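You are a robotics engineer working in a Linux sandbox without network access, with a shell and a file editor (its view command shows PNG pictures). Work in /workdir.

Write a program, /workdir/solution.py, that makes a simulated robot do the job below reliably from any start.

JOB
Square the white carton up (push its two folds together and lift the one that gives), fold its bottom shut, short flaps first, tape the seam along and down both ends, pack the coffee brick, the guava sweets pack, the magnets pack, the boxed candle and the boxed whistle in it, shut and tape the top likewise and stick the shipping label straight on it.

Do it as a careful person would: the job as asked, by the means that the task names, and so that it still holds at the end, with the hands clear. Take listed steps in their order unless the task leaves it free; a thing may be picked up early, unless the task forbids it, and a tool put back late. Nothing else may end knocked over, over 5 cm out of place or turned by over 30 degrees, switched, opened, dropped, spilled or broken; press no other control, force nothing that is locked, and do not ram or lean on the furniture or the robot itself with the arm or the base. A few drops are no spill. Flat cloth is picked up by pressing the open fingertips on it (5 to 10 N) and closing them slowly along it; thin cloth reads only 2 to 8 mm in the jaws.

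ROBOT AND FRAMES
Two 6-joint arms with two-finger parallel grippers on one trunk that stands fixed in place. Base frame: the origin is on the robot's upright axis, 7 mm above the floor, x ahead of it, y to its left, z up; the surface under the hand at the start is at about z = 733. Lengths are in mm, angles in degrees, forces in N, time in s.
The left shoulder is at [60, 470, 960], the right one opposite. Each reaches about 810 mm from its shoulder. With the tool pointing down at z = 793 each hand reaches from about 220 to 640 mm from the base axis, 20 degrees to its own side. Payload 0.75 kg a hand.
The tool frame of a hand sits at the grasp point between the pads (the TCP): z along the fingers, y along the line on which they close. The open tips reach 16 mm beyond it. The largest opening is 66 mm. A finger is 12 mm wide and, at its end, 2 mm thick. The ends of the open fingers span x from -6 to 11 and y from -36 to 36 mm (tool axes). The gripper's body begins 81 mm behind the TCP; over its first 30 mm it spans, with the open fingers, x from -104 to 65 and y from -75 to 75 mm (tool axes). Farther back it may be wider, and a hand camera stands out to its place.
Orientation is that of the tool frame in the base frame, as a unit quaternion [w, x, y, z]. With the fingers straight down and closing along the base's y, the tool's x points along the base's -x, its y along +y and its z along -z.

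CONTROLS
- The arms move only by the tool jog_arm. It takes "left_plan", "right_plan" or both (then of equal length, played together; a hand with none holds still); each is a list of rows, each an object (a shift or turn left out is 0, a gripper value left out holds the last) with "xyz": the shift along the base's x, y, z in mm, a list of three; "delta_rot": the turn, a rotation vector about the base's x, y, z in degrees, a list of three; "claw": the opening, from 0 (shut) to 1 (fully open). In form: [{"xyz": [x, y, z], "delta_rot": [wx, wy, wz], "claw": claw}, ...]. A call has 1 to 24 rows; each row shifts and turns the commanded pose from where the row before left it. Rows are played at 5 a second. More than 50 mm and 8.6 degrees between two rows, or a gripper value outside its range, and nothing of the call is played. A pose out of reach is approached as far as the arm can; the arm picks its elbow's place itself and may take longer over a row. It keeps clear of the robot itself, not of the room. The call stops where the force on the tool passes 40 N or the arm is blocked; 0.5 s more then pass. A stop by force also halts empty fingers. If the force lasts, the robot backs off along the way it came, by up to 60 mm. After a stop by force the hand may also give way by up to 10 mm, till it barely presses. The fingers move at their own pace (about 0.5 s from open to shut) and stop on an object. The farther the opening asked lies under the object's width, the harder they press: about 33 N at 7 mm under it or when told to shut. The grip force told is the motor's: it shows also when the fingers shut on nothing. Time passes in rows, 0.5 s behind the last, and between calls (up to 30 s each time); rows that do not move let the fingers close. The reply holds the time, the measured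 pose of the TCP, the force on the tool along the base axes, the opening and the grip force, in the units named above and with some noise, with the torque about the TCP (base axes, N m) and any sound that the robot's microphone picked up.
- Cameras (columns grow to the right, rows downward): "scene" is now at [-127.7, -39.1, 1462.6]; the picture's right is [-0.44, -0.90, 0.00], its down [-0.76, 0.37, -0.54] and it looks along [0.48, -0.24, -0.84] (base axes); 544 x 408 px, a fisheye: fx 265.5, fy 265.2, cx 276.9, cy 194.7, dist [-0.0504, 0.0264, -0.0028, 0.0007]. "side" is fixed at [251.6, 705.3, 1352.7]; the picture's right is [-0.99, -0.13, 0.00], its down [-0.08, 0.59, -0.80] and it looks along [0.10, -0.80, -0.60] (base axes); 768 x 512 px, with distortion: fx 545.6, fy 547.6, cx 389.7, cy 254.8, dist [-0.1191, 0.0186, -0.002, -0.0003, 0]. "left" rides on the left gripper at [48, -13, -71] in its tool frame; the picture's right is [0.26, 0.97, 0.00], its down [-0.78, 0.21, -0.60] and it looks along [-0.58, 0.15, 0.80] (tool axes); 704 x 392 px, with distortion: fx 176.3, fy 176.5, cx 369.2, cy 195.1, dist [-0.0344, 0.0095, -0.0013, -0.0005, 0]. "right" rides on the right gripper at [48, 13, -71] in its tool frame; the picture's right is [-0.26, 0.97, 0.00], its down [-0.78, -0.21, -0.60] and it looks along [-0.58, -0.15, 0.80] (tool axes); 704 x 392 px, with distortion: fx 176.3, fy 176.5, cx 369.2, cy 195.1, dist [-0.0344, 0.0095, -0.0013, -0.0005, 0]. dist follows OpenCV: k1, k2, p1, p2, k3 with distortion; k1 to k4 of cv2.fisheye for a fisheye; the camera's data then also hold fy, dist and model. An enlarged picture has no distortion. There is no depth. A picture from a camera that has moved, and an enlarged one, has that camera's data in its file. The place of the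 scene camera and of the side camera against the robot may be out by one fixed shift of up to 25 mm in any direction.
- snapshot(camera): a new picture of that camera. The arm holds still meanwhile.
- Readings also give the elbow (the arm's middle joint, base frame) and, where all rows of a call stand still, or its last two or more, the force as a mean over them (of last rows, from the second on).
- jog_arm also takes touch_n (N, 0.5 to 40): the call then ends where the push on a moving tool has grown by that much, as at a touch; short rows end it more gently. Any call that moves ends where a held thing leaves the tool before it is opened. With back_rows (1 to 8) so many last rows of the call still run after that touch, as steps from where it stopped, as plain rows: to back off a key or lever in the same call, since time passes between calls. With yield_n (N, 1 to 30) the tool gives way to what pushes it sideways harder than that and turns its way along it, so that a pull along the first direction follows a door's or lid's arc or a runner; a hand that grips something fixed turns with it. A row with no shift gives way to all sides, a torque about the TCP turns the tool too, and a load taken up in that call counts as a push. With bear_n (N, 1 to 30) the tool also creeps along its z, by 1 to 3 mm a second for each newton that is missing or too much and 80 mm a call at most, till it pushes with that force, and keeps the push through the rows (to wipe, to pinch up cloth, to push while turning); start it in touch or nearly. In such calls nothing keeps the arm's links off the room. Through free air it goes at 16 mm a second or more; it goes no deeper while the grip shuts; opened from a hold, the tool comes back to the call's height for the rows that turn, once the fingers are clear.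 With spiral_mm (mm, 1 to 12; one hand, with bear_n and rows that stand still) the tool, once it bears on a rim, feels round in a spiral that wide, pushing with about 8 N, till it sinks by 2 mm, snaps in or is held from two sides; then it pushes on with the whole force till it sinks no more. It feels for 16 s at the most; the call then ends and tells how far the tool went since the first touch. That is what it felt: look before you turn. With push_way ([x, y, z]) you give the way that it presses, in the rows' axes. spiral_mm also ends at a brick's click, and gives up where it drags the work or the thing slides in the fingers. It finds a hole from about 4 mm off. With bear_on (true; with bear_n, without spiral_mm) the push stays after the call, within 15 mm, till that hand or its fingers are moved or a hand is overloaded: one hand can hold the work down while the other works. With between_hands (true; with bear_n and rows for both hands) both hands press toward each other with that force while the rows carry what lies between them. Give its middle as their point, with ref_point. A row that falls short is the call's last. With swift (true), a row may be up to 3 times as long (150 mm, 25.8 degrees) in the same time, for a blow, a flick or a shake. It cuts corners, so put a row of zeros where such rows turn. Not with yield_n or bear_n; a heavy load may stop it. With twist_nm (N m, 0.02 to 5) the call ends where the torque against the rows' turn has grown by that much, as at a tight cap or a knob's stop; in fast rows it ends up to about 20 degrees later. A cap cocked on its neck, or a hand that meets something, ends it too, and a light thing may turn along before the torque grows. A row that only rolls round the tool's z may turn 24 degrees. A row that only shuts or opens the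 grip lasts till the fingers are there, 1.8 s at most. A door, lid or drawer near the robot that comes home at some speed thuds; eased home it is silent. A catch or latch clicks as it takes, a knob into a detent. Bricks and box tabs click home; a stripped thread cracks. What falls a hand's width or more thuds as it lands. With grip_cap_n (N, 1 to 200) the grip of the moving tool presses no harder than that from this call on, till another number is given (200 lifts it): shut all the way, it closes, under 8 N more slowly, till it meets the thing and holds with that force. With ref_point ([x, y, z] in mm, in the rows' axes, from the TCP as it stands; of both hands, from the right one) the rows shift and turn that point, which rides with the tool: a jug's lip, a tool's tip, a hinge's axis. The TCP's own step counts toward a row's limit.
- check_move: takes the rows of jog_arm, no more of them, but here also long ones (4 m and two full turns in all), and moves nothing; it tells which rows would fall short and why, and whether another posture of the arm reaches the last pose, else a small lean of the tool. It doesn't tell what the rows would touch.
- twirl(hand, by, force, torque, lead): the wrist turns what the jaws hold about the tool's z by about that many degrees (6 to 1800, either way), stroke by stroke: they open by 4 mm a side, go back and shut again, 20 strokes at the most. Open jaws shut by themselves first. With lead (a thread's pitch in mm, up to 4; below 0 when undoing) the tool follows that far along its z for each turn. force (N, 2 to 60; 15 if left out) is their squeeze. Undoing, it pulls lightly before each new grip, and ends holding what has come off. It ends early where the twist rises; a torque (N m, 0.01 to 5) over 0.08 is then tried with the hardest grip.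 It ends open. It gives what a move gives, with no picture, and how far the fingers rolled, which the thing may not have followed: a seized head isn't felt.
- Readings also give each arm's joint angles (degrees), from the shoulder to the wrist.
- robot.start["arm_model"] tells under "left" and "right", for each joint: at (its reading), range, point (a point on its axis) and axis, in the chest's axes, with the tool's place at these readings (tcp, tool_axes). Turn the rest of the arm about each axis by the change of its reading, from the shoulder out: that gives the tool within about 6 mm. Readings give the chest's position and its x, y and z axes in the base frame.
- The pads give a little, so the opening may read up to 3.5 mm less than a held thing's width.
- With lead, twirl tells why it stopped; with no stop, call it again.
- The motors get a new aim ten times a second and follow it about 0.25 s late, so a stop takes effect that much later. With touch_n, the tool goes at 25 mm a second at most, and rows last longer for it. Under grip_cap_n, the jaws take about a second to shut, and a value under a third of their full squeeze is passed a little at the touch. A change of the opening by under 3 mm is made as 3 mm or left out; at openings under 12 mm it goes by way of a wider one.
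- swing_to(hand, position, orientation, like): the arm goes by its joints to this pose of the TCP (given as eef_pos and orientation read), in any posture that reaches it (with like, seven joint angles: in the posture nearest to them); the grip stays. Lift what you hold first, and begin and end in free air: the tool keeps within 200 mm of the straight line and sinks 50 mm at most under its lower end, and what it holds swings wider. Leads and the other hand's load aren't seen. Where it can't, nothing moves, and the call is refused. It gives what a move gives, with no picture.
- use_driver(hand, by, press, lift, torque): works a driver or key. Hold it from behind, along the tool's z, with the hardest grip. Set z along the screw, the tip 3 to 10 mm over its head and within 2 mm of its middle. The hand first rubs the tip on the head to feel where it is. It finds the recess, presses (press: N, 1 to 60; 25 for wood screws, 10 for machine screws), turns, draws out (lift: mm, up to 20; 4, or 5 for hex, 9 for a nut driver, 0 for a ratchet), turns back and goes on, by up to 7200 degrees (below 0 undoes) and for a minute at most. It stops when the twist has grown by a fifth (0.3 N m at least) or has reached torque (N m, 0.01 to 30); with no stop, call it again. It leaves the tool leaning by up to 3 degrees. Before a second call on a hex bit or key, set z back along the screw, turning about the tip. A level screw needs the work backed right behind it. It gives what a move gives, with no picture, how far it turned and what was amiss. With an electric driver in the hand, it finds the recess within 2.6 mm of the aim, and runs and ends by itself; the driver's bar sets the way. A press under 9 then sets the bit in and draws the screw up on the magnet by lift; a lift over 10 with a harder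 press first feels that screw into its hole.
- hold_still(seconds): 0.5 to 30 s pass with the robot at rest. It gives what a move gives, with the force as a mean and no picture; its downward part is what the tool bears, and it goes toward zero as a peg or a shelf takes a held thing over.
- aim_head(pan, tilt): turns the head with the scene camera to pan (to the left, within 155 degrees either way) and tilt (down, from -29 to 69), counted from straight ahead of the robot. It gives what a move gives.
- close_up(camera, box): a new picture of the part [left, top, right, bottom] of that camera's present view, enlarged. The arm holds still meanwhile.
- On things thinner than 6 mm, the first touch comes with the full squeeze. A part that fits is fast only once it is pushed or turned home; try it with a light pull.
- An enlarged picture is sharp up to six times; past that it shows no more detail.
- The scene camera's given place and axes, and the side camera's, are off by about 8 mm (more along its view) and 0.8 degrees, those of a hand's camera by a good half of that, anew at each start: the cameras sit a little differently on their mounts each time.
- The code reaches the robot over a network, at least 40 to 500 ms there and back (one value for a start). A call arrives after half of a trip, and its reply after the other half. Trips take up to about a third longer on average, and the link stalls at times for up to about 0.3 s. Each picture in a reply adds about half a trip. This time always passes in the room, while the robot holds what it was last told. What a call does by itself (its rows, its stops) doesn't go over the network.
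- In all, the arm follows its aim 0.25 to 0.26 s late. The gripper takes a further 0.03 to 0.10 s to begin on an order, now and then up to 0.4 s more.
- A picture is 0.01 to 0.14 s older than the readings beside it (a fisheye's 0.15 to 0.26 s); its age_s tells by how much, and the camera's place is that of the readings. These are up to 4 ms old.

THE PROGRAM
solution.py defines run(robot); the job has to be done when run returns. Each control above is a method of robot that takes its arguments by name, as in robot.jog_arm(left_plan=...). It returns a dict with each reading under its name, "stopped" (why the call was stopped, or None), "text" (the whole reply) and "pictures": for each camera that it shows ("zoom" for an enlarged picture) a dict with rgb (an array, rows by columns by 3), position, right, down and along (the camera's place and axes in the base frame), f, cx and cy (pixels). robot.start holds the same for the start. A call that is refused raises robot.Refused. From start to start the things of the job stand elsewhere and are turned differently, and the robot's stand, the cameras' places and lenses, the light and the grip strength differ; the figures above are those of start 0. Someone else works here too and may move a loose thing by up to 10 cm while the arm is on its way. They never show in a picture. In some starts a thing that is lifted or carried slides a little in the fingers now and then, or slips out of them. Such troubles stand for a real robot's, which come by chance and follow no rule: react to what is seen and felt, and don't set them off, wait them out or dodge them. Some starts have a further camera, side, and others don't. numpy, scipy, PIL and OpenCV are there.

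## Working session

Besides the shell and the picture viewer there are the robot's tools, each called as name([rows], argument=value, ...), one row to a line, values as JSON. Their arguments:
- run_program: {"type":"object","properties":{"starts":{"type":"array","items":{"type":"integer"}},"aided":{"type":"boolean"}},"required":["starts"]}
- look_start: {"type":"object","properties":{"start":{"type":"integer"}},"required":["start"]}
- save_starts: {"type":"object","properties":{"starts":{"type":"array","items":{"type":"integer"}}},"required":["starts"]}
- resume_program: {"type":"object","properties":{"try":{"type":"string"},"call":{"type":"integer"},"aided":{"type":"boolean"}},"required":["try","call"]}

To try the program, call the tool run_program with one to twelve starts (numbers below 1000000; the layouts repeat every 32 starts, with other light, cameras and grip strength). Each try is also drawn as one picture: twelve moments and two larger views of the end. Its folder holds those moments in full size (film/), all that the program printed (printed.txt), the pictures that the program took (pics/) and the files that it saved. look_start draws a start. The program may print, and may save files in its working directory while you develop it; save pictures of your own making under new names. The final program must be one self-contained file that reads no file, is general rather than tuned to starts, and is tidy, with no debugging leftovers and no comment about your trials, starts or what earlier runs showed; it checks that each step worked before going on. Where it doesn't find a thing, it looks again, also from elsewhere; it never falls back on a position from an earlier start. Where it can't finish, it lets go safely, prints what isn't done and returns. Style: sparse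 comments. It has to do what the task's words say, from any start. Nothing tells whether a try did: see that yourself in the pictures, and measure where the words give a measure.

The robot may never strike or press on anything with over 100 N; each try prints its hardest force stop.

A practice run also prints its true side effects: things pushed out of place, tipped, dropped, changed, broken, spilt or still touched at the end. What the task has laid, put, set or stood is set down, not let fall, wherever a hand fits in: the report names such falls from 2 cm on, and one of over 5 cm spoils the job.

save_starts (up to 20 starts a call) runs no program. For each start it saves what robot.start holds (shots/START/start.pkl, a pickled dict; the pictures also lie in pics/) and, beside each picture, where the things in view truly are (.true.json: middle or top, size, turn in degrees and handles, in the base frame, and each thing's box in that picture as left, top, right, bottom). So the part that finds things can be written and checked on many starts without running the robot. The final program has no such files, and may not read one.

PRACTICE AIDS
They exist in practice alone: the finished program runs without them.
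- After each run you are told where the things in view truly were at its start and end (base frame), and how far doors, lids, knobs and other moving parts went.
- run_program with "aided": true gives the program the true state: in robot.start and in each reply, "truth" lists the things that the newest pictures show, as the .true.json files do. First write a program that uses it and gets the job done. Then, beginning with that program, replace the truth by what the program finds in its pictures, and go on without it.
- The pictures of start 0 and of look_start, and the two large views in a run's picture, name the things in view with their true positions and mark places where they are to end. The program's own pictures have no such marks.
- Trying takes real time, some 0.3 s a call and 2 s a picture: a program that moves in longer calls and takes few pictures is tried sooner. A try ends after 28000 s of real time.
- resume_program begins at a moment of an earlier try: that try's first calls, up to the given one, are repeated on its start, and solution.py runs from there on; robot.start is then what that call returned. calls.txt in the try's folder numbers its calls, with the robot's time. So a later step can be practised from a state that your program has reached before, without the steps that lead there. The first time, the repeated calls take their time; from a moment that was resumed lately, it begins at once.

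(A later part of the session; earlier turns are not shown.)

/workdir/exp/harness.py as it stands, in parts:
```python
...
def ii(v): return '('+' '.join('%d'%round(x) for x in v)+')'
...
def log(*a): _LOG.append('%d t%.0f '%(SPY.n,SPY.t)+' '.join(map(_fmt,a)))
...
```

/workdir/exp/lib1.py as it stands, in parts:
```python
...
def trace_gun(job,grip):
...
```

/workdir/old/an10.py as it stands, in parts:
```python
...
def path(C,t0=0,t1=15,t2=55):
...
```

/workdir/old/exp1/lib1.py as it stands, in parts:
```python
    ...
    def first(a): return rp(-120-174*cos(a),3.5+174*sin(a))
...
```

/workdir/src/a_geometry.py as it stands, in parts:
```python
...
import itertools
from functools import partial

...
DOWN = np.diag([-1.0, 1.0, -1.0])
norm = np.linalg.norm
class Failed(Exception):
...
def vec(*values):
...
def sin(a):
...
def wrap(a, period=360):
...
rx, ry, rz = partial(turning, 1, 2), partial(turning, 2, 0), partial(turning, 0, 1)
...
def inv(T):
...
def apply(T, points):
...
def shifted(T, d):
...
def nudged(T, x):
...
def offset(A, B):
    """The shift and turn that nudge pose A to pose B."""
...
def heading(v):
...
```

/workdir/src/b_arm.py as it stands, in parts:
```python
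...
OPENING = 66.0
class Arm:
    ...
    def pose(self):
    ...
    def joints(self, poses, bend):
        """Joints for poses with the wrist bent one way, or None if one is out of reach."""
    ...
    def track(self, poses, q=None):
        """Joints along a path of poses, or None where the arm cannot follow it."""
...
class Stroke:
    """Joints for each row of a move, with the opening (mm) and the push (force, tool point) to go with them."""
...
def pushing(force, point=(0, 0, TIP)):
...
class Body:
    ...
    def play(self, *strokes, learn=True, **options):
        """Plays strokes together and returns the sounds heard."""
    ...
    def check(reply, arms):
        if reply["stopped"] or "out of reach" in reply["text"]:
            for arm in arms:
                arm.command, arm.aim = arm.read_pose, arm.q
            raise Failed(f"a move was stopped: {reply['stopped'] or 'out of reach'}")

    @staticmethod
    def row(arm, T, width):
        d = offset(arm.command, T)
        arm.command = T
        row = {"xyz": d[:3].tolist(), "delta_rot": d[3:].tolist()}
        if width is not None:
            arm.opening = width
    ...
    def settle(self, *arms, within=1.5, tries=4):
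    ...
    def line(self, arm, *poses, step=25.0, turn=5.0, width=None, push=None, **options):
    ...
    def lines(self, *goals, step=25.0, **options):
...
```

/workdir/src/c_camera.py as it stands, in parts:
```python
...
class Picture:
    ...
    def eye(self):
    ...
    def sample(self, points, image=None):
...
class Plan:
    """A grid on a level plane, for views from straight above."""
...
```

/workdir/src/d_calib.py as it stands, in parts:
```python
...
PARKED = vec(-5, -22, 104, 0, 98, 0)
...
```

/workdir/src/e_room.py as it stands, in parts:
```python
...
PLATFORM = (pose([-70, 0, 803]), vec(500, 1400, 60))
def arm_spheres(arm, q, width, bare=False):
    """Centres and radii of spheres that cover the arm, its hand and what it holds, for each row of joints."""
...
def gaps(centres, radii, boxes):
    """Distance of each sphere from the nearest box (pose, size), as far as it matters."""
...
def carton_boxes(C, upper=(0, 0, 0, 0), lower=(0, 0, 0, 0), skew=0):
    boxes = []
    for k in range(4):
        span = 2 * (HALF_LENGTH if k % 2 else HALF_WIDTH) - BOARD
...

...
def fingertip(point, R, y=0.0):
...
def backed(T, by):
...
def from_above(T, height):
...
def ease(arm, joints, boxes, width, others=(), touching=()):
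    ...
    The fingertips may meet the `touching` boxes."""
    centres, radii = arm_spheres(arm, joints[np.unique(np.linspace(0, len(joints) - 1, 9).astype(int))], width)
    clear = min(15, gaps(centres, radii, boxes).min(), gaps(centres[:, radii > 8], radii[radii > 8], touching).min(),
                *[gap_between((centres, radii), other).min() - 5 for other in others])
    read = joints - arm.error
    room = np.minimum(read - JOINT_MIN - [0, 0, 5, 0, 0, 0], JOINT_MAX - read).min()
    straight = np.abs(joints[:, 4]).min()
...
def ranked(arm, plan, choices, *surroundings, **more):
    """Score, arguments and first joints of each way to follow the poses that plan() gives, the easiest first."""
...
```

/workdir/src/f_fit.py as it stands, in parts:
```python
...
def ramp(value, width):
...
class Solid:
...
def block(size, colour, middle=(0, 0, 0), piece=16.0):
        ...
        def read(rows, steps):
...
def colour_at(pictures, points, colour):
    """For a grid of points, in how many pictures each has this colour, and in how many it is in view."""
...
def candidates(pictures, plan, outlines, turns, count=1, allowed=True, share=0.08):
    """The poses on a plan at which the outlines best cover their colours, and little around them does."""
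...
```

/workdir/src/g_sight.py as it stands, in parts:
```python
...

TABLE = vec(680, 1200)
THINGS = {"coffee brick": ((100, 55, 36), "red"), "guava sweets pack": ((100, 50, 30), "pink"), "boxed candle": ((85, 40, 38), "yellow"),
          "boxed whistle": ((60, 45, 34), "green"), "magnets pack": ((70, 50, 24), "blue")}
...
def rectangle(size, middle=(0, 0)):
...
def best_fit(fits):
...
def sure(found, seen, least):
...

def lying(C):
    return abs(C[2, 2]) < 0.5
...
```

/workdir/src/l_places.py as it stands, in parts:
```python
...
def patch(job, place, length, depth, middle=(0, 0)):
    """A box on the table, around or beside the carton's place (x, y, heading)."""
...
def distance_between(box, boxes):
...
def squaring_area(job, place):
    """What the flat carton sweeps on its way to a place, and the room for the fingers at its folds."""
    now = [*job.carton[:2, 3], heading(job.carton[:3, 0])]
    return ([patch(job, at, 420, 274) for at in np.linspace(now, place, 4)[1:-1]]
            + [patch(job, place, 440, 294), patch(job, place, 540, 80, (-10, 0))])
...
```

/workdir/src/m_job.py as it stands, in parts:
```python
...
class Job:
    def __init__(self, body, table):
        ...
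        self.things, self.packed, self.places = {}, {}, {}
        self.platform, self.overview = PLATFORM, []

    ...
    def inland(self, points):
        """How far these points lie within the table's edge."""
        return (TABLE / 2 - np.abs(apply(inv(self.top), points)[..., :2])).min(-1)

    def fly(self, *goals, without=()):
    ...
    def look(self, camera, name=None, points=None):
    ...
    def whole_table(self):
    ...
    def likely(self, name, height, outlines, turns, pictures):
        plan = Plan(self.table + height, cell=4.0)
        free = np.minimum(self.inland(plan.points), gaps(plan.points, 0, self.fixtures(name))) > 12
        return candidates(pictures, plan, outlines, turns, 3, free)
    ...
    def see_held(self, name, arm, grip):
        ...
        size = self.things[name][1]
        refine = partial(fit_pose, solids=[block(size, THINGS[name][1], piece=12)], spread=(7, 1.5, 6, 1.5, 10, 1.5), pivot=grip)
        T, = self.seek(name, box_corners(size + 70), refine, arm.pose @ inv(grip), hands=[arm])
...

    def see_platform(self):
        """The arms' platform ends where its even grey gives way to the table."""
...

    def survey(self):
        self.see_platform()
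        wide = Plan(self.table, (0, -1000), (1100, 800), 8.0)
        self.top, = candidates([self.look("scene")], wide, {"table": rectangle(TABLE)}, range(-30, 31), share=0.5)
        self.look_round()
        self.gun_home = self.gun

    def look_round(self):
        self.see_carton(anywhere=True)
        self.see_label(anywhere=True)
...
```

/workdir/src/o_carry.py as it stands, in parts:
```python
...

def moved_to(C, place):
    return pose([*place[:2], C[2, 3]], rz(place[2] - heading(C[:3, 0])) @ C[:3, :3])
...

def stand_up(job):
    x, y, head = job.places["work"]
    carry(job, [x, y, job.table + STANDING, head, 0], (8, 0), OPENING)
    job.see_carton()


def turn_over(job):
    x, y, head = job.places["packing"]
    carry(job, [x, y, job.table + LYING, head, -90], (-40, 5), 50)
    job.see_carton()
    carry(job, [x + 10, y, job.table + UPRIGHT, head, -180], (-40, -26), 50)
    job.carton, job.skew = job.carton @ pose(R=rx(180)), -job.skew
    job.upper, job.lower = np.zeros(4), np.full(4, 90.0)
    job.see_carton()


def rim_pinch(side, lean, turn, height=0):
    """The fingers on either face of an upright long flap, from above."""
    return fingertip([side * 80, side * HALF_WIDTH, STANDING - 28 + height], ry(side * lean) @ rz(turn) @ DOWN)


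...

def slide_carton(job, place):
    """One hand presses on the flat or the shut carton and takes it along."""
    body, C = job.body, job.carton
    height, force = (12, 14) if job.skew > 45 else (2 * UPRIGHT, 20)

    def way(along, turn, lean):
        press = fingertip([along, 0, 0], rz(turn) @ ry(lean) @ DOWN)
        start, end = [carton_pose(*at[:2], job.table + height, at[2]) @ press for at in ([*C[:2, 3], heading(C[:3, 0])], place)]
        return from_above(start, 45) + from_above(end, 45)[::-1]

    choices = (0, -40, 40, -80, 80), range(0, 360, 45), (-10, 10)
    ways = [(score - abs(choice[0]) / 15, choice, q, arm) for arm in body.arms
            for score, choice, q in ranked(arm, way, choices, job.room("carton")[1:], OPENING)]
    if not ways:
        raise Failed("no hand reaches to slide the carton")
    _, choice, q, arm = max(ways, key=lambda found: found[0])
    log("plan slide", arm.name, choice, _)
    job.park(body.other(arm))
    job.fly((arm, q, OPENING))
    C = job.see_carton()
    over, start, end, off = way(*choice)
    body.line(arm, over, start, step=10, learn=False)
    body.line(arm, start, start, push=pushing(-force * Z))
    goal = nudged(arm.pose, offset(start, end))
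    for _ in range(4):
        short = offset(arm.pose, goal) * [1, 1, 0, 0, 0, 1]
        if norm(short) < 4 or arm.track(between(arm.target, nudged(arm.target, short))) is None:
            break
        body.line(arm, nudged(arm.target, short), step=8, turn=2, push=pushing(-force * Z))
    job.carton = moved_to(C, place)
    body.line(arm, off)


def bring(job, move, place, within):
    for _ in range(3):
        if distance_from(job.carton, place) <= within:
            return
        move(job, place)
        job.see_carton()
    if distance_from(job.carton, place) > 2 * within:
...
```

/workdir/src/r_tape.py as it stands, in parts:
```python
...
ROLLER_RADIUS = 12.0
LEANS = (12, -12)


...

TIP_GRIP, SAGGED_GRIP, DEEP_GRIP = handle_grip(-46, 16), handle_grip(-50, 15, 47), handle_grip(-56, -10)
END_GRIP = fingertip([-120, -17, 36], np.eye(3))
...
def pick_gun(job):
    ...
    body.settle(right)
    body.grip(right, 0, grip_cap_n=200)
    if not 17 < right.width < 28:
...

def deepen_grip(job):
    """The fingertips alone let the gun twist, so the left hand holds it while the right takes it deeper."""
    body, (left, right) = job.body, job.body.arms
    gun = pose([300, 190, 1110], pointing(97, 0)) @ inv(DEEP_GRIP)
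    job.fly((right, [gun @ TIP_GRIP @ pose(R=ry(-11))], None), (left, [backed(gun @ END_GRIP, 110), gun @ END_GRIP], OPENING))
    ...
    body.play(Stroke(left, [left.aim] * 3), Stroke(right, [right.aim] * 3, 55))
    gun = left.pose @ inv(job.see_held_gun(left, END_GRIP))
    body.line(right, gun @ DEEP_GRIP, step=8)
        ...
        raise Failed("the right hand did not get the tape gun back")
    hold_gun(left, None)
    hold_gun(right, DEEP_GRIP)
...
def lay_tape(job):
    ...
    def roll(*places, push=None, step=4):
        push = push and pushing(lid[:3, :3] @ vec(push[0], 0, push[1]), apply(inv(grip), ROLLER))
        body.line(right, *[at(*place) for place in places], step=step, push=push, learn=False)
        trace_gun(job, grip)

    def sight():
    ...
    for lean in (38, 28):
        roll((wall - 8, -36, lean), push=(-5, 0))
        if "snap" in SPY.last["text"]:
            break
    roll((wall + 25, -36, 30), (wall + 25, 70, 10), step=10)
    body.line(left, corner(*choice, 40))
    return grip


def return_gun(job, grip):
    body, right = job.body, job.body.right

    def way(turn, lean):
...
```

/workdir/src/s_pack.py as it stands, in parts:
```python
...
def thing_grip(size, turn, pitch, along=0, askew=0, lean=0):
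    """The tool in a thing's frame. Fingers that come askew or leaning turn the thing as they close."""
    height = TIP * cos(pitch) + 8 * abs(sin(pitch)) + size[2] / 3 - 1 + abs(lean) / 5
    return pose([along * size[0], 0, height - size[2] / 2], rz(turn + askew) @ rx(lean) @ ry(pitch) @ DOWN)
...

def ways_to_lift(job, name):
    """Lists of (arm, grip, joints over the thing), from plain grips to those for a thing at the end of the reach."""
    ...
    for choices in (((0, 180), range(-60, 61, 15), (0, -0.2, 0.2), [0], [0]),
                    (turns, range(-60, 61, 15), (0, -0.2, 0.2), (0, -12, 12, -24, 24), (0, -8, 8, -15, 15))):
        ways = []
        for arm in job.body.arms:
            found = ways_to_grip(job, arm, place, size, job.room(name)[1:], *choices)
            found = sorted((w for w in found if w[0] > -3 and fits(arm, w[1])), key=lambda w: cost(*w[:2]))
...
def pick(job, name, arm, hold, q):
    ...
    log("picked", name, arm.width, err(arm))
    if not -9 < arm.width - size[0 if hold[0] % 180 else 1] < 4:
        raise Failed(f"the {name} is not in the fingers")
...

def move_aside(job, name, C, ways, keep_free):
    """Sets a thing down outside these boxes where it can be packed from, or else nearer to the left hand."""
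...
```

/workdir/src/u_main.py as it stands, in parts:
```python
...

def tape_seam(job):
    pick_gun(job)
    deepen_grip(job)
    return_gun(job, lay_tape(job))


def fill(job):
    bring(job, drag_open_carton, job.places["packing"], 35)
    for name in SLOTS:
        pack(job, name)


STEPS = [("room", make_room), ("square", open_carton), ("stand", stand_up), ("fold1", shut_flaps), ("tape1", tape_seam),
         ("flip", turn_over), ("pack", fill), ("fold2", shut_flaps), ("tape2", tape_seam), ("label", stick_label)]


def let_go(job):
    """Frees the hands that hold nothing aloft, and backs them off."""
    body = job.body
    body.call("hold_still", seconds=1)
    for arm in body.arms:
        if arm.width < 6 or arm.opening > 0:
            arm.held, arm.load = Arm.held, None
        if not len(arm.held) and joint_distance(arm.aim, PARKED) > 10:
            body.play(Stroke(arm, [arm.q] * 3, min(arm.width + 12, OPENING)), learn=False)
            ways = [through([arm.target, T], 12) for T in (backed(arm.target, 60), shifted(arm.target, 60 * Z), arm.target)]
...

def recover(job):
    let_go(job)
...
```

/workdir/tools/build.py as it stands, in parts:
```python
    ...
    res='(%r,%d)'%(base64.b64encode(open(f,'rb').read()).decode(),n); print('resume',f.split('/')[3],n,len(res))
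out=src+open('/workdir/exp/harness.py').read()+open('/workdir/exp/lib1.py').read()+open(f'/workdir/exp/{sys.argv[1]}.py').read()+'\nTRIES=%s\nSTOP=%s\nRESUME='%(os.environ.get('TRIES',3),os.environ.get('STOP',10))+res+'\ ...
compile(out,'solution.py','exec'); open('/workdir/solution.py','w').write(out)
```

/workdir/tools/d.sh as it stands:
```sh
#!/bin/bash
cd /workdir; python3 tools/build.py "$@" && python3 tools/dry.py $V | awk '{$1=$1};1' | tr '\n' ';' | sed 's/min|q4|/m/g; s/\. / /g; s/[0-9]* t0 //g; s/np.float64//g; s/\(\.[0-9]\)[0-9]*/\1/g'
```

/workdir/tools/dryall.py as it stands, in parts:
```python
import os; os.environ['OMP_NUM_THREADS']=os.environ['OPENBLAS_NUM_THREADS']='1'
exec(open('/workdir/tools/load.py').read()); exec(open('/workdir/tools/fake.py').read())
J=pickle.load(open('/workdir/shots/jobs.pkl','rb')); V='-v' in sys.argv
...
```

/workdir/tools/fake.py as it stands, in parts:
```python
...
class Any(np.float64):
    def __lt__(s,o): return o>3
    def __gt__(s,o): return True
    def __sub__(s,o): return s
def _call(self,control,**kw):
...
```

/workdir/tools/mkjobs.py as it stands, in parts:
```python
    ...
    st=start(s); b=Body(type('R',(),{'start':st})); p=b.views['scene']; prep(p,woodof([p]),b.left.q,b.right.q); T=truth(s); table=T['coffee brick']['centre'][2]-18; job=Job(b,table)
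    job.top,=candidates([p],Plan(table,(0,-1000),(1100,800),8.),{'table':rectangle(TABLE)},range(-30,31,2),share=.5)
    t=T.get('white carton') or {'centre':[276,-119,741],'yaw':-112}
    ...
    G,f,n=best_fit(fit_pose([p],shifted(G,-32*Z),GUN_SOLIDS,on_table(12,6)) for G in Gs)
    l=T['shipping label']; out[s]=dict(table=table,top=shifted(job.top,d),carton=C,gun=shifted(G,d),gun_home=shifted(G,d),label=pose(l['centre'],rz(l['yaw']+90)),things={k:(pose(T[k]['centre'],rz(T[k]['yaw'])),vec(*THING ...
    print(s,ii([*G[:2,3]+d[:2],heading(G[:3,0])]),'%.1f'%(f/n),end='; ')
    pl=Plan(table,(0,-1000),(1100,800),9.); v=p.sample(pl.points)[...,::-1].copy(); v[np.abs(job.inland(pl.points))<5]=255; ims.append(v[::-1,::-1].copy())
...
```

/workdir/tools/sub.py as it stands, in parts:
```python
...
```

```bash
cd /workdir && cat > /tmp/c.py <<'EOF'
exec(open('/workdir/tools/load.py').read()); import re
O=pickle.load(open(glob.glob('/workdir/runs/088*/probe.pkl')[0],'rb')); a=arms()[0]; print(O[0][1][:500]); res={}
for i,(P,t) in enumerate(O):
    m=re.search(r"rows? (\d+)[^;]*?robot's body",t)
    if not m: res.setdefault('none',[]).append(i); continue
    T=P[int(m[1])-1]; c,r=arm_spheres(a,a.joints([T],1),66); g=gaps(c,r,[(pose([-70,0,783]),vec(500,1400,100))])[0]; k=g.argmin()
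    res.setdefault((int(k),'top' if c[0,k,0]<180 else 'front' if c[0,k,2]<833 else 'edge'),[]).append(round(g.min()))
for k in sorted(res,key=str): print(k,sorted(res[k]))
EOF
python3 /tmp/c.py
```

```text
left hand would fall short: row 23 (row 23: the arm would meet the robot's body; short by 5.0 mm and 0.0 degrees; no clear posture reaches the last pose from here; it does with the tool turned by [-10.0, 11.0, -1.0] degrees about the base axes)
(1, 'top') [-8, -6, -5, -4]
(10, 'front') [-5]
(11, 'front') [-7]
(12, 'front') [-5]
(13, 'edge') [-5]
(13, 'front') [-6, -4]
(17, 'top') [-6, -4, -4]
(18, 'top') [-3, -3]
(20, 'top') [-5]
(23, 'top') [-6]
(24, 'front') [-2]
(24, 'top') [-7, -6, -4]
(25, 'edge') [-4]
(25, 'front') [-6, -5]
(25, 'top') [-7]
(26, 'edge') [-6]
(26, 'front') [-5, -4, -3, -2]
(26, 'top') [-3]
(27, 'edge') [-5]
(27, 'top') [-3]
(28, 'edge') [-6, -3, -2]
(28, 'top') [-2]
(29, 'edge') [-7]
(29, 'front') [-6, -6, -4, -3]
(29, 'top') [-5]
(3, 'top') [-5, -4]
(32, 'edge') [-10, -9, -3, -3]
(32, 'front') [-9, -8]
(32, 'top') [-6, -3]
(37, 'edge') [-7, -7, -3]
(37, 'front') [-8, -4, -3]
(40, 'edge') [-19, -7, 34]
(40, 'front') [-20, -15, -12, -4]
(40, 'top') [-11, -10, -8, -8, -5]
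(43, 'front') [-11, -10]
(43, 'top') [-8, -7, -7, -4]
(5, 'top') [-4]
(7, 'front') [-5]
(8, 'front') [-3]
(8, 'top') [-5]
(9, 'top') [-6]
none [1, 9, 16, 19, 20, 21, 23, 25, 26, 29, 33, 34, 35, 39, 46, 49, 51, 57, 58, 63, 71, 74, 77, 79, 81, 85, 88, 89, 92, 97, 100, 103, 105, 107, 113, 114, 115, 119]
```

```bash
cd /workdir && cat > /tmp/p.py <<'EOF'
import sys; sys.path.insert(0,'/workdir/tools')
from sub import *
# platform by the motors' reckoning
sub('src/e_room.py','''    centres, radii = arm_spheres(arm, joints[np.unique(np.linspace(0, len(joints) - 1, 9).astype(int))], width)
''','''    some = joints[np.unique(np.linspace(0, len(joints) - 1, 9).astype(int))]
    centres, radii = arm_spheres(arm, some, width)
''')
sub('src/e_room.py','''    read = joints - arm.error
''','''    if gaps(centres, radii, [PLATFORM]).min() < 30:  # the robot keeps off its platform by the motors' readings
        clear = min(clear, gaps(*arm_spheres(arm, some - arm.error, width, bare=True), [PLATFORM]).min() + 2)
    read = joints - arm.error
''')
# table, leaflet
cut('src/m_job.py','    def see_platform','    def look_round','''    def survey(self):
        wide = self.look("scene")
        self.platform = find_platform(self.whole_table())
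        self.top = find_table(wide, self.table)
        self.leaflet = find_leaflet(wide, self.top[0])
        self.look_round()
        self.gun_home = self.gun

''')
sub('src/m_job.py','(TABLE / 2 - np.abs(apply(inv(self.top), points)[..., :2]))','(self.top[1] / 2 - np.abs(apply(inv(self.top[0]), points)[..., :2]))')
sub('src/m_job.py','        boxes = []\n        if self.label','        boxes = list(self.leaflet)\n        if self.label')
sub('src/m_job.py','self.platform, self.overview = PLATFORM, []','self.platform, self.leaflet, self.overview = PLATFORM, [], []')
sub('src/m_job.py','np.minimum(self.inland(plan.points), gaps','np.minimum(self.inland(plan.points) + 25, gaps')
sub('src/g_sight.py','def lying(C)','''def find_platform(pictures):
    """The arms' platform ends where its even grey gives way to the table."""
    T, size = PLATFORM
    across = np.arange(-20, 21)
    points = apply(T, size / 2 * [1, 0, 1]) + across[:, None, None] * X + np.arange(-300, 301, 4)[:, None] * Y
    changes = sum(np.abs(np.diff(np.float32(p.sample(points)), axis=0)).sum((1, 2)) for p in pictures)
    return shifted(T, across[changes.argmax()] * X), size


def find_table(picture, height):
    """Pose and size of the table's top."""
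    plan = Plan(height, (0, -1000), (1100, 800), 8.0)
    T, = candidates([picture], plan, {"table": rectangle(TABLE)}, range(-30, 31), share=0.5)
    shown, seen = colour_at([picture], plan.points, "table")
    local, limits = apply(inv(T), plan.points)[..., :2], np.array([-TABLE / 2, TABLE / 2])

    def score(limits):
        return ((shown - seen / 2) * ramp(np.minimum(local - limits[0], limits[1] - local).min(2), plan.cell)).sum()

    for edge in np.eye(4).reshape(4, 2, 2):
        limits = max((limits + edge * d for d in sorted(range(-96, 97, 4), key=abs)), key=score)
    return T @ pose([*limits.mean(0), 0]), limits[1] - limits[0]


def find_leaflet(picture, top):
    """The box of the instructions that lean at the back of the table, if they are seen."""
    lean, size = pose(133 * Z, ry(27)), vec(4, 420, 297)
    refine = partial(fit_pose, [picture], solids=[block(size, "grey", piece=24)], pivot=inv(lean))
    T = best_fit(refine(top @ pose([x, y, 0]) @ lean, spread=on_table(35, 3)) for x in (130, 200, 270) for y in range(-350, 351, 70))[0]
    T, found, seen = refine(T, spread=on_table(10, 3))
    log("leaflet", found, seen, ii(apply(inv(top), T[:3, 3])))
    return [(T, size + 12)] * sure(found, seen, 20)


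def lying(C)''')
# sliding
cut('src/o_carry.py','def slide_carton','def bring','''def slide_carton(job, place):
    """The hands press on the flat or the shut carton and take it along. It takes both to turn it."""
    body, C = job.body, job.carton
    height, force, half = (10, 12, 170) if job.skew > 45 else (2 * UPRIGHT, 16, 95)

    def way(along, turn, lean):
        press = fingertip([along, 0, 0], rz(turn) @ ry(lean) @ DOWN)
        start, end = [carton_pose(*at[:2], job.table + height, at[2]) @ press for at in (place_of(C), place)]
        return from_above(start, 45) + from_above(end, 45)[::-1]

    def best(arm, spots):
        ways = ranked(arm, way, (spots, range(0, 360, 45), (-10, 10)), job.room("carton")[1:], OPENING)
        return max(ways, key=lambda w: w[0] - abs(w[1][0] - spots[0]) / 15, default=[-99])

    ways = {a: best(a, a.side * half * vec(0.8, 1)) for a in body.arms if half > 150 and abs(place[2] - place_of(C)[2]) > 2}
    if not ways or min(w[0] for w in ways.values()) < 0:
        place = *place[:2], place_of(C)[2]
        ways = dict([max([(a, best(a, (0, -40, 40, -80, 80))) for a in body.arms], key=lambda w: w[1][0])])
    if min(w[0] for w in ways.values()) < -5:
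        raise Failed("no hand reaches to slide the carton")
    log("plan slide", [(a.name, w[:2]) for a, w in ways.items()])
    job.fly(*[(a, ways[a][2] if a in ways else PARKED, OPENING) for a in body.arms])
    C = job.see_carton()
    ways = {a: way(*w[1]) for a, w in ways.items()}
    body.lines(*[(a, w[1]) for a, w in ways.items()], step=10, learn=False)
    body.play(*[Stroke(a, [a.aim] * 2, push=pushing(-force * Z)) for a in ways])
    goals = {a: nudged(a.pose, offset(w[1], w[2])) for a, w in ways.items()}
    for _ in range(4):
        short = {a: offset(a.pose, goals[a]) * [1, 1, 0, 0, 0, 1] for a in ways}
        rows = int(max(map(norm, short.values())) / 7 + 0.5)
        paths = {a: a.track([nudged(a.target, short[a] * k) for k in np.linspace(0, 1, rows + 1)]) for a in ways}
        if not rows or any(path is None for path in paths.values()):
            break
        body.play(*[Stroke(a, paths[a], push=pushing(-force * Z)) for a in ways])
    job.carton = moved_to(C, place)
    body.lines(*[(a, w[3]) for a, w in ways.items()])


''')
sub('src/o_carry.py','def moved_to','''def place_of(C):
    return vec(*C[:2, 3], heading(C[:3, 0]))


def moved_to''')
sub('src/l_places.py','''    now = [*job.carton[:2, 3], heading(job.carton[:3, 0])]
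''','')
sub('src/l_places.py','np.linspace(now,','np.linspace(place_of(job.carton),')
sub('src/o_carry.py','''        move(job, place)
        job.see_carton()''','''        move(job, place)
        job.see_carton(anywhere=True)''')
# gun handover
cut('src/r_tape.py','def deepen_grip','    gun = pose([300','''def pass_gun(job):
    """The fingertips alone let the gun twist, so the left hand holds it while the right takes it deeper."""
    body, (left, right) = job.body, job.body.arms
''')
cut('src/r_tape.py','''    gun = left.pose @ inv(job.see_held_gun(left''','''    hold_gun(left, None)''','''

def take_gun_deep(job):
    body, (left, right) = job.body, job.body.arms
    for further in (0, 4, 8):
        gun = left.pose @ inv(job.see_held_gun(left, END_GRIP))
        way = [gun @ handle_grip(-67 - further, z) for z in (90, 10, -10)]  # past a post on the gun's side plate
        if norm(offset(right.pose, way[1])) > 60:
            job.fly((right, way, 50))
        body.line(right, *way[1:], step=8, width=42)
        body.settle(right, within=2.5, tries=2)
        body.grip(right, 28)
        body.line(right, gun @ DEEP_GRIP, step=5, learn=False)
        body.grip(right, 0, grip_cap_n=200)
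        log("deep", right.width, ii(right.force))
        if 13 < right.width < DEEP_WIDTH:
            break
        body.grip(right, 42)
    else:
        raise Failed("the right hand did not get the tape gun back")
''')
sub('src/r_tape.py','LEANS = (12, -12)','LEANS = (12, -12)\nDEEP_WIDTH = 19.5  # the fingers are hollow behind their pads')
sub('src/r_tape.py','handle_grip(-56, -10)','handle_grip(-58, -10)')
sub('src/r_tape.py','''        body.line(right, *[at(*place) for place in places], step=step, push=push, learn=False)
        trace_gun(job, grip)
''','''        heard = body.line(right, *[at(*place) for place in places], step=step, push=push, learn=False)
        trace_gun(job, grip)
        return heard
''')
sub('src/r_tape.py','''        roll((wall - 8, -36, lean), push=(-5, 0))
        if "snap" in SPY.last["text"]:''','''        if "snap" in roll((wall - 8, -36, lean), push=(-5, 0)):''')
sub('src/r_tape.py','''    body.line(left, corner(*choice, 40))
    return grip
''','''    body.line(left, corner(*choice, 40))
''')
sub('src/r_tape.py','''def return_gun(job, grip):
    body, right = job.body, job.body.right
''','''def return_gun(job):
    body, right = job.body, job.body.right
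    if job.gun is not None:
        return
''')
cut('src/u_main.py','def tape_seam','def let_go','''def tape_seam(job):
    left, right = job.body.arms
    if job.gun is not None:
        pick_gun(job)
    if right.load and right.width > DEEP_WIDTH:
        pass_gun(job)
    if left.load:
        take_gun_deep(job)
    lay_tape(job)


def fill(job):
    bring(job, drag_open_carton, job.places["packing"], 35)
    while job.things:
        pack_one(job)


STEPS = [("room", make_room), ("square", open_carton), ("stand", stand_up), ("fold1", shut_flaps), ("tape1", tape_seam),
         ("back1", return_gun), ("flip", turn_over), ("pack", fill), ("fold2", shut_flaps), ("tape2", tape_seam), ("back2", return_gun),
         ("label", stick_label)]


''')
cut('src/u_main.py','            body.play(Stroke(arm, [arm.q] * 3','def recover','''            arm.command, arm.aim = arm.read_pose, arm.q
            body.grip(arm, min(arm.width + 12, OPENING))
            for T in backed(arm.target, 60), shifted(arm.target, 60 * Z):
                with suppress(Failed):
                    body.line(arm, T, step=12)
                    break


''')
sub('src/u_main.py','arm.command, arm.aim = arm.read_pose, arm.q\n            body.grip','body.grip')
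sub('src/a_geometry.py','from functools','from contextlib import suppress\nfrom functools')
sub('tools/build.py',"'STOP',10","'STOP','len(STEPS)'")
# packing
sub('src/s_pack.py','size[2] / 3 - 1 + abs(lean) / 5','max(size[2] - 20, 7, 33 * abs(sin(lean)) + 2)')
sub('src/s_pack.py','(0, -8, 8, -15, 15))','(0, -10, 10, -20, 20))')
sub('src/s_pack.py','if not -9 < arm.width - size[0 if hold[0] % 180 else 1] < 4:','if not -9 < arm.width - size[0 if hold[0] % 180 else 1] < 4 + 10 * any(hold[3:]):')
sub('src/m_job.py','''        refine = partial(fit_pose, solids=[block(size, THINGS[name][1], piece=12)], spread=(7, 1.5, 6, 1.5, 10, 1.5), pivot=grip)''',
'''        askew = np.clip(3 * (arm.width - size[1]), 1.5, 14)
        refine = partial(fit_pose, solids=[block(size, THINGS[name][1], piece=12)], spread=(7, 1.5, 6, askew, 12, askew), pivot=grip)''')
cut('src/s_pack.py','def move_aside',None,'''def free_spots(job, name, xs, ys, z, keep_free):
    """Poses for a thing outside these boxes, with room for fingers beside it and beside the others; the handiest first."""
    size = job.things[name][1]
    solid = job.room("carton", name)[2:]
    keep_free = keep_free + [(T, s + [0, 44, 0]) for other, (T, s) in job.things.items() if other != name]
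    grid = list(itertools.product(np.linspace(-0.5, 0.5, 5), np.linspace(-0.5, 0.5, 5), [0]))
    poses = np.array([pose([x, y, z + size[2] / 2], rz(turn)) for x, y, turn in itertools.product(xs, ys, range(-90, 90, 15))])

    def spread(extent):
        return (extent * grid) @ poses[:, :3, :3].swapaxes(1, 2) + poses[:, None, :3, 3]

    foot, fingers = spread(size + 12), spread(vec(40, size[1] + 50, 0))
    room = np.min([gaps(foot, 0, solid + keep_free), gaps(fingers, 0, solid), job.inland(foot) - 6], (0, 2))
    outward = poses[:, :3, 3] - job.body.left.shoulder
    scores = np.minimum(room, 12) - np.abs(wrap(heading(poses[:, :3, 0].T) - heading(outward.T), 180)) / 30 - norm(outward[:, :2] - [270, -50], axis=1) / 25
    return [poses[k] for k in np.argsort(-scores) if room[k] > 0]


def move_aside(job, name, C, ways, keep_free):
    """Sets a thing down outside these boxes: where it can be packed from, or else where the left hand gets it."""
    left = job.body.left
    place, size = job.things[name]
    boxes = job.room(name)[1:]
    later = job.room("carton", name)[1:] + carton_boxes(C)
    carton = [(T, s + 20) for T, s in carton_boxes(job.carton, job.upper, job.lower, job.skew)]
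    on_table = free_spots(job, name, range(250, 620, 15), range(-200, 560, 15), job.table, keep_free + carton)
    ready = (T for T in on_table[::len(on_table) // 150 + 1] if packing_plan(job, name, T, ways, later))
    relays = on_table[:60:5]
    if job.skew > 75:
        x, y = job.carton[:2, 3]
        relays += free_spots(job, name, [x - 30, x], y + np.arange(-60, 121, 30), job.table + 12, [])[::2]
    if distance_between(job.things[name], keep_free) > 0 or place[2, 3] - size[2] / 2 > job.table + 6:
        relays = [T for T in relays if norm(T[:3, 3] - left.shoulder) < norm(place[:3, 3] - left.shoulder) - 40 or T[2, 3] < place[2, 3] - 6]
    goals = [goal @ pose(R=rz(turn)) for goal in [*itertools.islice(ready, 12), *relays] for turn in (0, 180)]
    for lifts in ways_to_lift(job, name, job.body.arms, boxes):
        for T, (arm, hold, q) in itertools.product(goals, lifts):
            if any(way[0] > 0 for way in ways_to_grip(job, arm, T, size, boxes, *[[c] for c in hold[:3]])):
                log("plan aside", name[:9], arm.name, hold, ii(place[:2, 3]), ii(T[:2, 3]))
                put(job, name, arm, pick(job, name, arm, hold, q), T, 70)
                job.see_thing(name, arm, anywhere=True)
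                return True
    return False


def make_room(job):
    """Moves the things that lie in the way of the work, or that the left hand could not get at later."""
    x, y, head = job.places["packing"]
    C = carton_pose(x, y, job.table + UPRIGHT, head)
    area = squaring_area(job, job.places["squaring"])
    area += [patch(job, job.places["work"], 300, 230), patch(job, job.places["packing"], 310, 290, (0, -10))]
    ways = {name: ways_into_carton(job, name, C) for name in SLOTS}

    def misplaced(name):
        later = job.room("carton", name)[1:] + carton_boxes(C)
        return distance_between(job.things[name], area) < 0 or not (
            packing_plan(job, name, job.things[name][0], ways[name], later) or any(ways_to_lift(job, name, [job.body.left], later)))

    for _ in range(12):
        names = sorted(SLOTS, key=lambda name: norm(job.things[name][0][:3, 3] - job.carton[:3, 3]))
        if not any(misplaced(name) and move_aside(job, name, C, ways[name], area) for name in names):
            break
    log("plan left", [n for n in SLOTS if misplaced(n)])


def pack_one(job):
    """Packs the next thing that a hand can take to its slot, or else moves one to where it can."""
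    names = [name for name in SLOTS if name in job.things and (not SLOTS[name][2] or "coffee brick" in job.packed)]
    ways = {name: ways_into_carton(job, name, job.carton) for name in names}
    for name in names:
        place, size = job.things[name]
        plan = packing_plan(job, name, place, ways[name], job.room(name)[1:])
        if plan:
            score, arm, hold, q, lie = plan
            log("plan", name[:9], arm.name[0], hold, round(score))
            grip = pick(job, name, arm, hold, q)
            put(job, name, arm, grip, job.see_carton() @ slot_pose(name, size, *lie), 200 - SLOTS[name][2])
            job.packed[name] = job.things.pop(name)
            return
    if not any(move_aside(job, name, job.carton, ways[name], []) for name in names):
        raise Failed(f"no hand can take the {names[0]} to the carton")
''')
sub('tools/mkjobs.py',"job.top,=candidates([p],Plan(table,(0,-1000),(1100,800),8.),{'table':rectangle(TABLE)},range(-30,31,2),share=.5)","job.top=find_table(p,table); log=lambda *a:print(*a[1:],end=' '); L=find_leaflet(p,job.top[0]); print(ii(job.top[1]),end=' ')")
sub('tools/mkjobs.py',"top=shifted(job.top,d),","top=(shifted(job.top[0],d),job.top[1]),leaflet=[(shifted(A,d),z) for A,z in L],")
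sub('tools/mkjobs.py',"print(s,ii([*G[:2,3]+d[:2],heading(G[:3,0])]),'%.1f'%(f/n),end='; ')","print(s,end='; ')")
EOF
python3 /tmp/p.py; python3 tools/mkjobs.py
```

```text
33 43 (220 241 134) (680 1272) 0; 48 49 (268 174 133) (592 1224) 1; 35 35 (150 201 133) (724 1252) 2; 54 56 (178 134 133) (776 1224) 3; 62 62 (202 164 133) (732 1200) 4; 58 58 (180 165 133) (776 1204) 5; 57 60 (235 168 134) (696 1260) 6; 38 39 (213 174 133) (732 1216) 7; 42 42 (211 167 133) (760 1248) 8; 43 44 (203 177 133) (744 1212) 9; 27 28 (188 190 133) (680 1196) 10; 35 40 (171 187 133) (740 1240) 11; 32 35 (219 170 133) (688 1236) 12; 44 44 (193 134 133) (632 1196) 13; 62 62 (220 145 134) (784 1224) 14; 45 45 (143 246 133) (720 1216) 15; 58 59 (235 169 134) (716 1220) 16; 53 54 (156 123 133) (780 1152) 17; 61 61 (197 225 134) (756 1228) 18; 42 42 (291 234 133) (680 1196) 19; 24 39 (123 -375 133) (724 1204) 20; 61 65 (133 148 133) (776 1204) 21; 47 47 (184 168 134) (752 1228) 22; 35 36 (211 148 133) (688 1228) 23; 31 35 (141 187 133) (768 1248) 24; 42 43 (154 153 133) (776 1204) 25; 41 41 (276 222 133) (672 1200) 26; 45 45 (224 128 133) (692 1244) 27; 51 51 (183 145 134) (784 1240) 28; 52 54 (201 167 134) (756 1216) 29; 51 51 (204 194 133) (696 1212) 30; 56 56 (202 155 134) (740 1212) 31; 
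```

```bash
cd /workdir && cat > /tmp/p.py <<'EOF'
import sys; sys.path.insert(0,'/workdir/tools')
from sub import *
sub('src/g_sight.py','vec(680, 1200)','vec(750, 1210)')
sub('src/g_sight.py','(130, 200, 270)','(110, 170, 230)')
sub('src/g_sight.py','[(T, size + 12)] * sure(found, seen, 20)','[(T, size + 12)] if found > max(20, 0.75 * seen) else []')
sub('src/s_pack.py','def ways_to_lift(job, name):','def ways_to_lift(job, name, arms, boxes):')
sub('src/s_pack.py','''        for arm in job.body.arms:
            found = ways_to_grip(job, arm, place, size, job.room(name)[1:], *choices)''','''        for arm in arms:
            found = ways_to_grip(job, arm, place, size, boxes, *choices)''')
sub('tools/fake.py',"def __gt__(s,o): return True","def __gt__(s,o): return True\n    __mul__=__rmul__=lambda s,o:3.")
EOF
python3 /tmp/p.py; python3 tools/mkjobs.py >/dev/null; time python3 tools/dryall.py
```

```text
0: 439c room+3 pack+1
1: 296c room+1 pack+2 FAIL fold2: Failed('the left arm does not reach') shut_flaps:10>bring:150>drag_open_carton:105
2: 460c room+5 back1-32 back2-32
3: 400c room+2 FAIL label: Failed('the left arm does not reach') stick_label:75
4: 400c
5: 265c pack+1 FAIL fold2: Failed('the left arm does not reach') shut_flaps:11>fold_flaps:43>crease_short_flaps:34
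6: 454c room+5
7: 461c room+2 pack+2
8: 472c room+6 pack+1
9: 448c room+5
10: 458c room+4
11: 465c room+5
12: 424c room+3 stand-5 back1-45 back2-45 ['magnets pack']
13: 441c room+2 back1-15 pack+1 back2-15
14: 435c room+2 pack+2
15: 432c room+3
16: 452c room+4 pack+1
17: 405c room+1 pack+1 FAIL label: Failed('the left arm does not reach') stick_label:75
18: 47c room+2 FAIL square: Failed('the carton does not come to its place') open_carton:5>bring:153
19: 383c
20: 206c FAIL pack: Failed('no hand can take the coffee brick to the carton') fill:28>pack_one:187 ['coffee brick']
21: 392c pack+1
22: 418c room+2 pack+1
23: 238c room+1 FAIL pack: Failed('no hand can take the guava sweets pack to the carton') fill:28>pack_one:187 ['guava sweets pack']
24: 448c room+4 pack+1
25: 403c pack+1
26: 403c room+1
27: 434c room+2 pack+1
28: 107c room+5 FAIL square: Failed('the left arm does not reach') open_carton:6>square_up:71 ['boxed whistle']
29: 392c
30: 430c room+2 pack+1
31: 420c room+3
real	3m22.134s
user	5m22.011s
sys	0m2.248s
```

View /workdir/view/m.png

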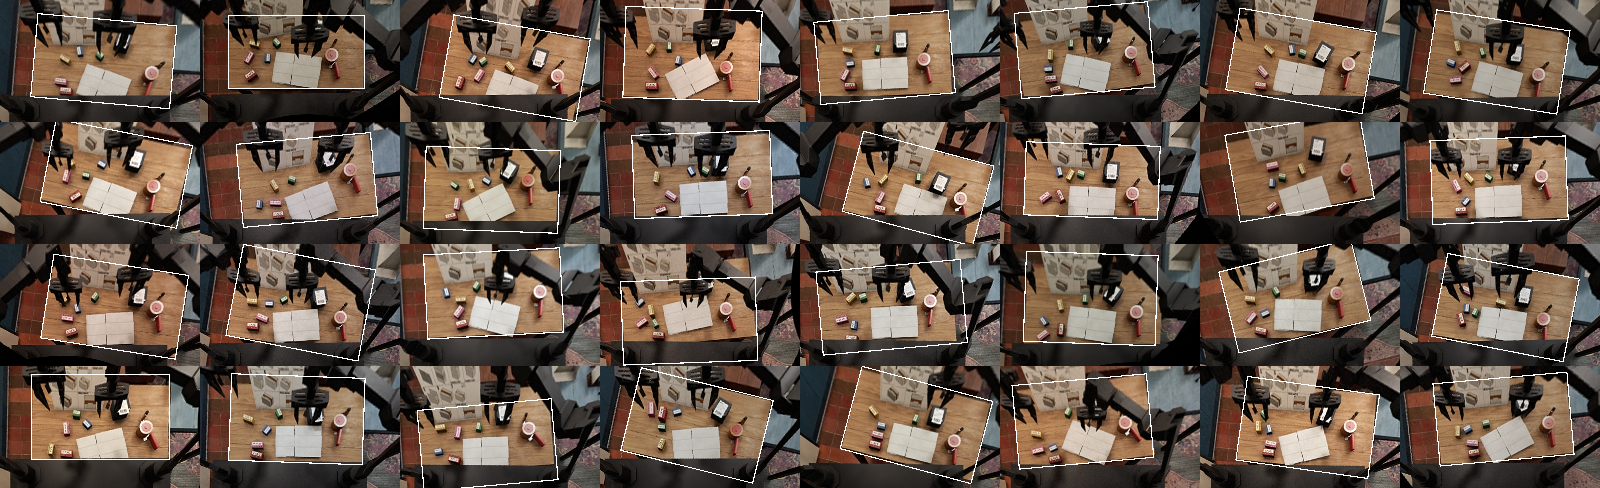

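```bash
cd /workdir && cat > /tmp/p.py <<'EOF'
import sys; sys.path.insert(0,'/workdir/tools')
from sub import *
cut('src/o_carry.py','def stand_up','def rim_pinch','''def stand_up(job):
    x, y, head = job.places["work"]
    if lying(job.carton):
        carry(job, [x, y, job.table + STANDING, head, 0], (8, 0), OPENING)
        job.see_carton(anywhere=True)


def turn_over(job):
    x, y, head = job.places["packing"]
    if not lying(job.carton) and not job.lower.any():
        carry(job, [x, y, job.table + LYING, head, -90], (-40, 5), 50)
        job.see_carton(anywhere=True)
    if lying(job.carton):
        carry(job, [x + 10, y, job.table + UPRIGHT, head, -180], (-40, -26), 50)
        job.carton, job.skew = job.carton @ pose(R=rx(180)), -job.skew
        job.upper, job.lower = np.zeros(4), np.full(4, 90.0)
        job.see_carton(anywhere=True)


''')
EOF
python3 /tmp/p.py; python3 tools/build.py full
cat > tools/s.sh <<'EOF'
#!/bin/bash
# summary of runs: last checkpoint + troubles
for d in /workdir/runs/$1*; do echo "== $(basename $d) $(grep CHECKPOINT $d/log.txt | tail -${2:-2} | awk '{printf "%s:%s ",$4,$1}')"; grep -E "TROUBLE|GAVE UP [^F]|FAILED|thud" $d/log.txt | sed -E 's/^([0-9]+) t[0-9]+/\1/; s/TROUBLE //; s/a move was stopped: //; s/; the commanded pose is now the measured one//; s/\(the readings are from after the stop\)//; s/([a-z_>]+):[0-9]+>/\1>/g' | cut -c1-${W:-190} | head -${N:-7}; done
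EOF
chmod +x tools/s.sh; (python3 tools/dryall.py 1 3 5 18 28 -v > /tmp/dry.txt 2>&1 &)
```

```text
(no output)
```

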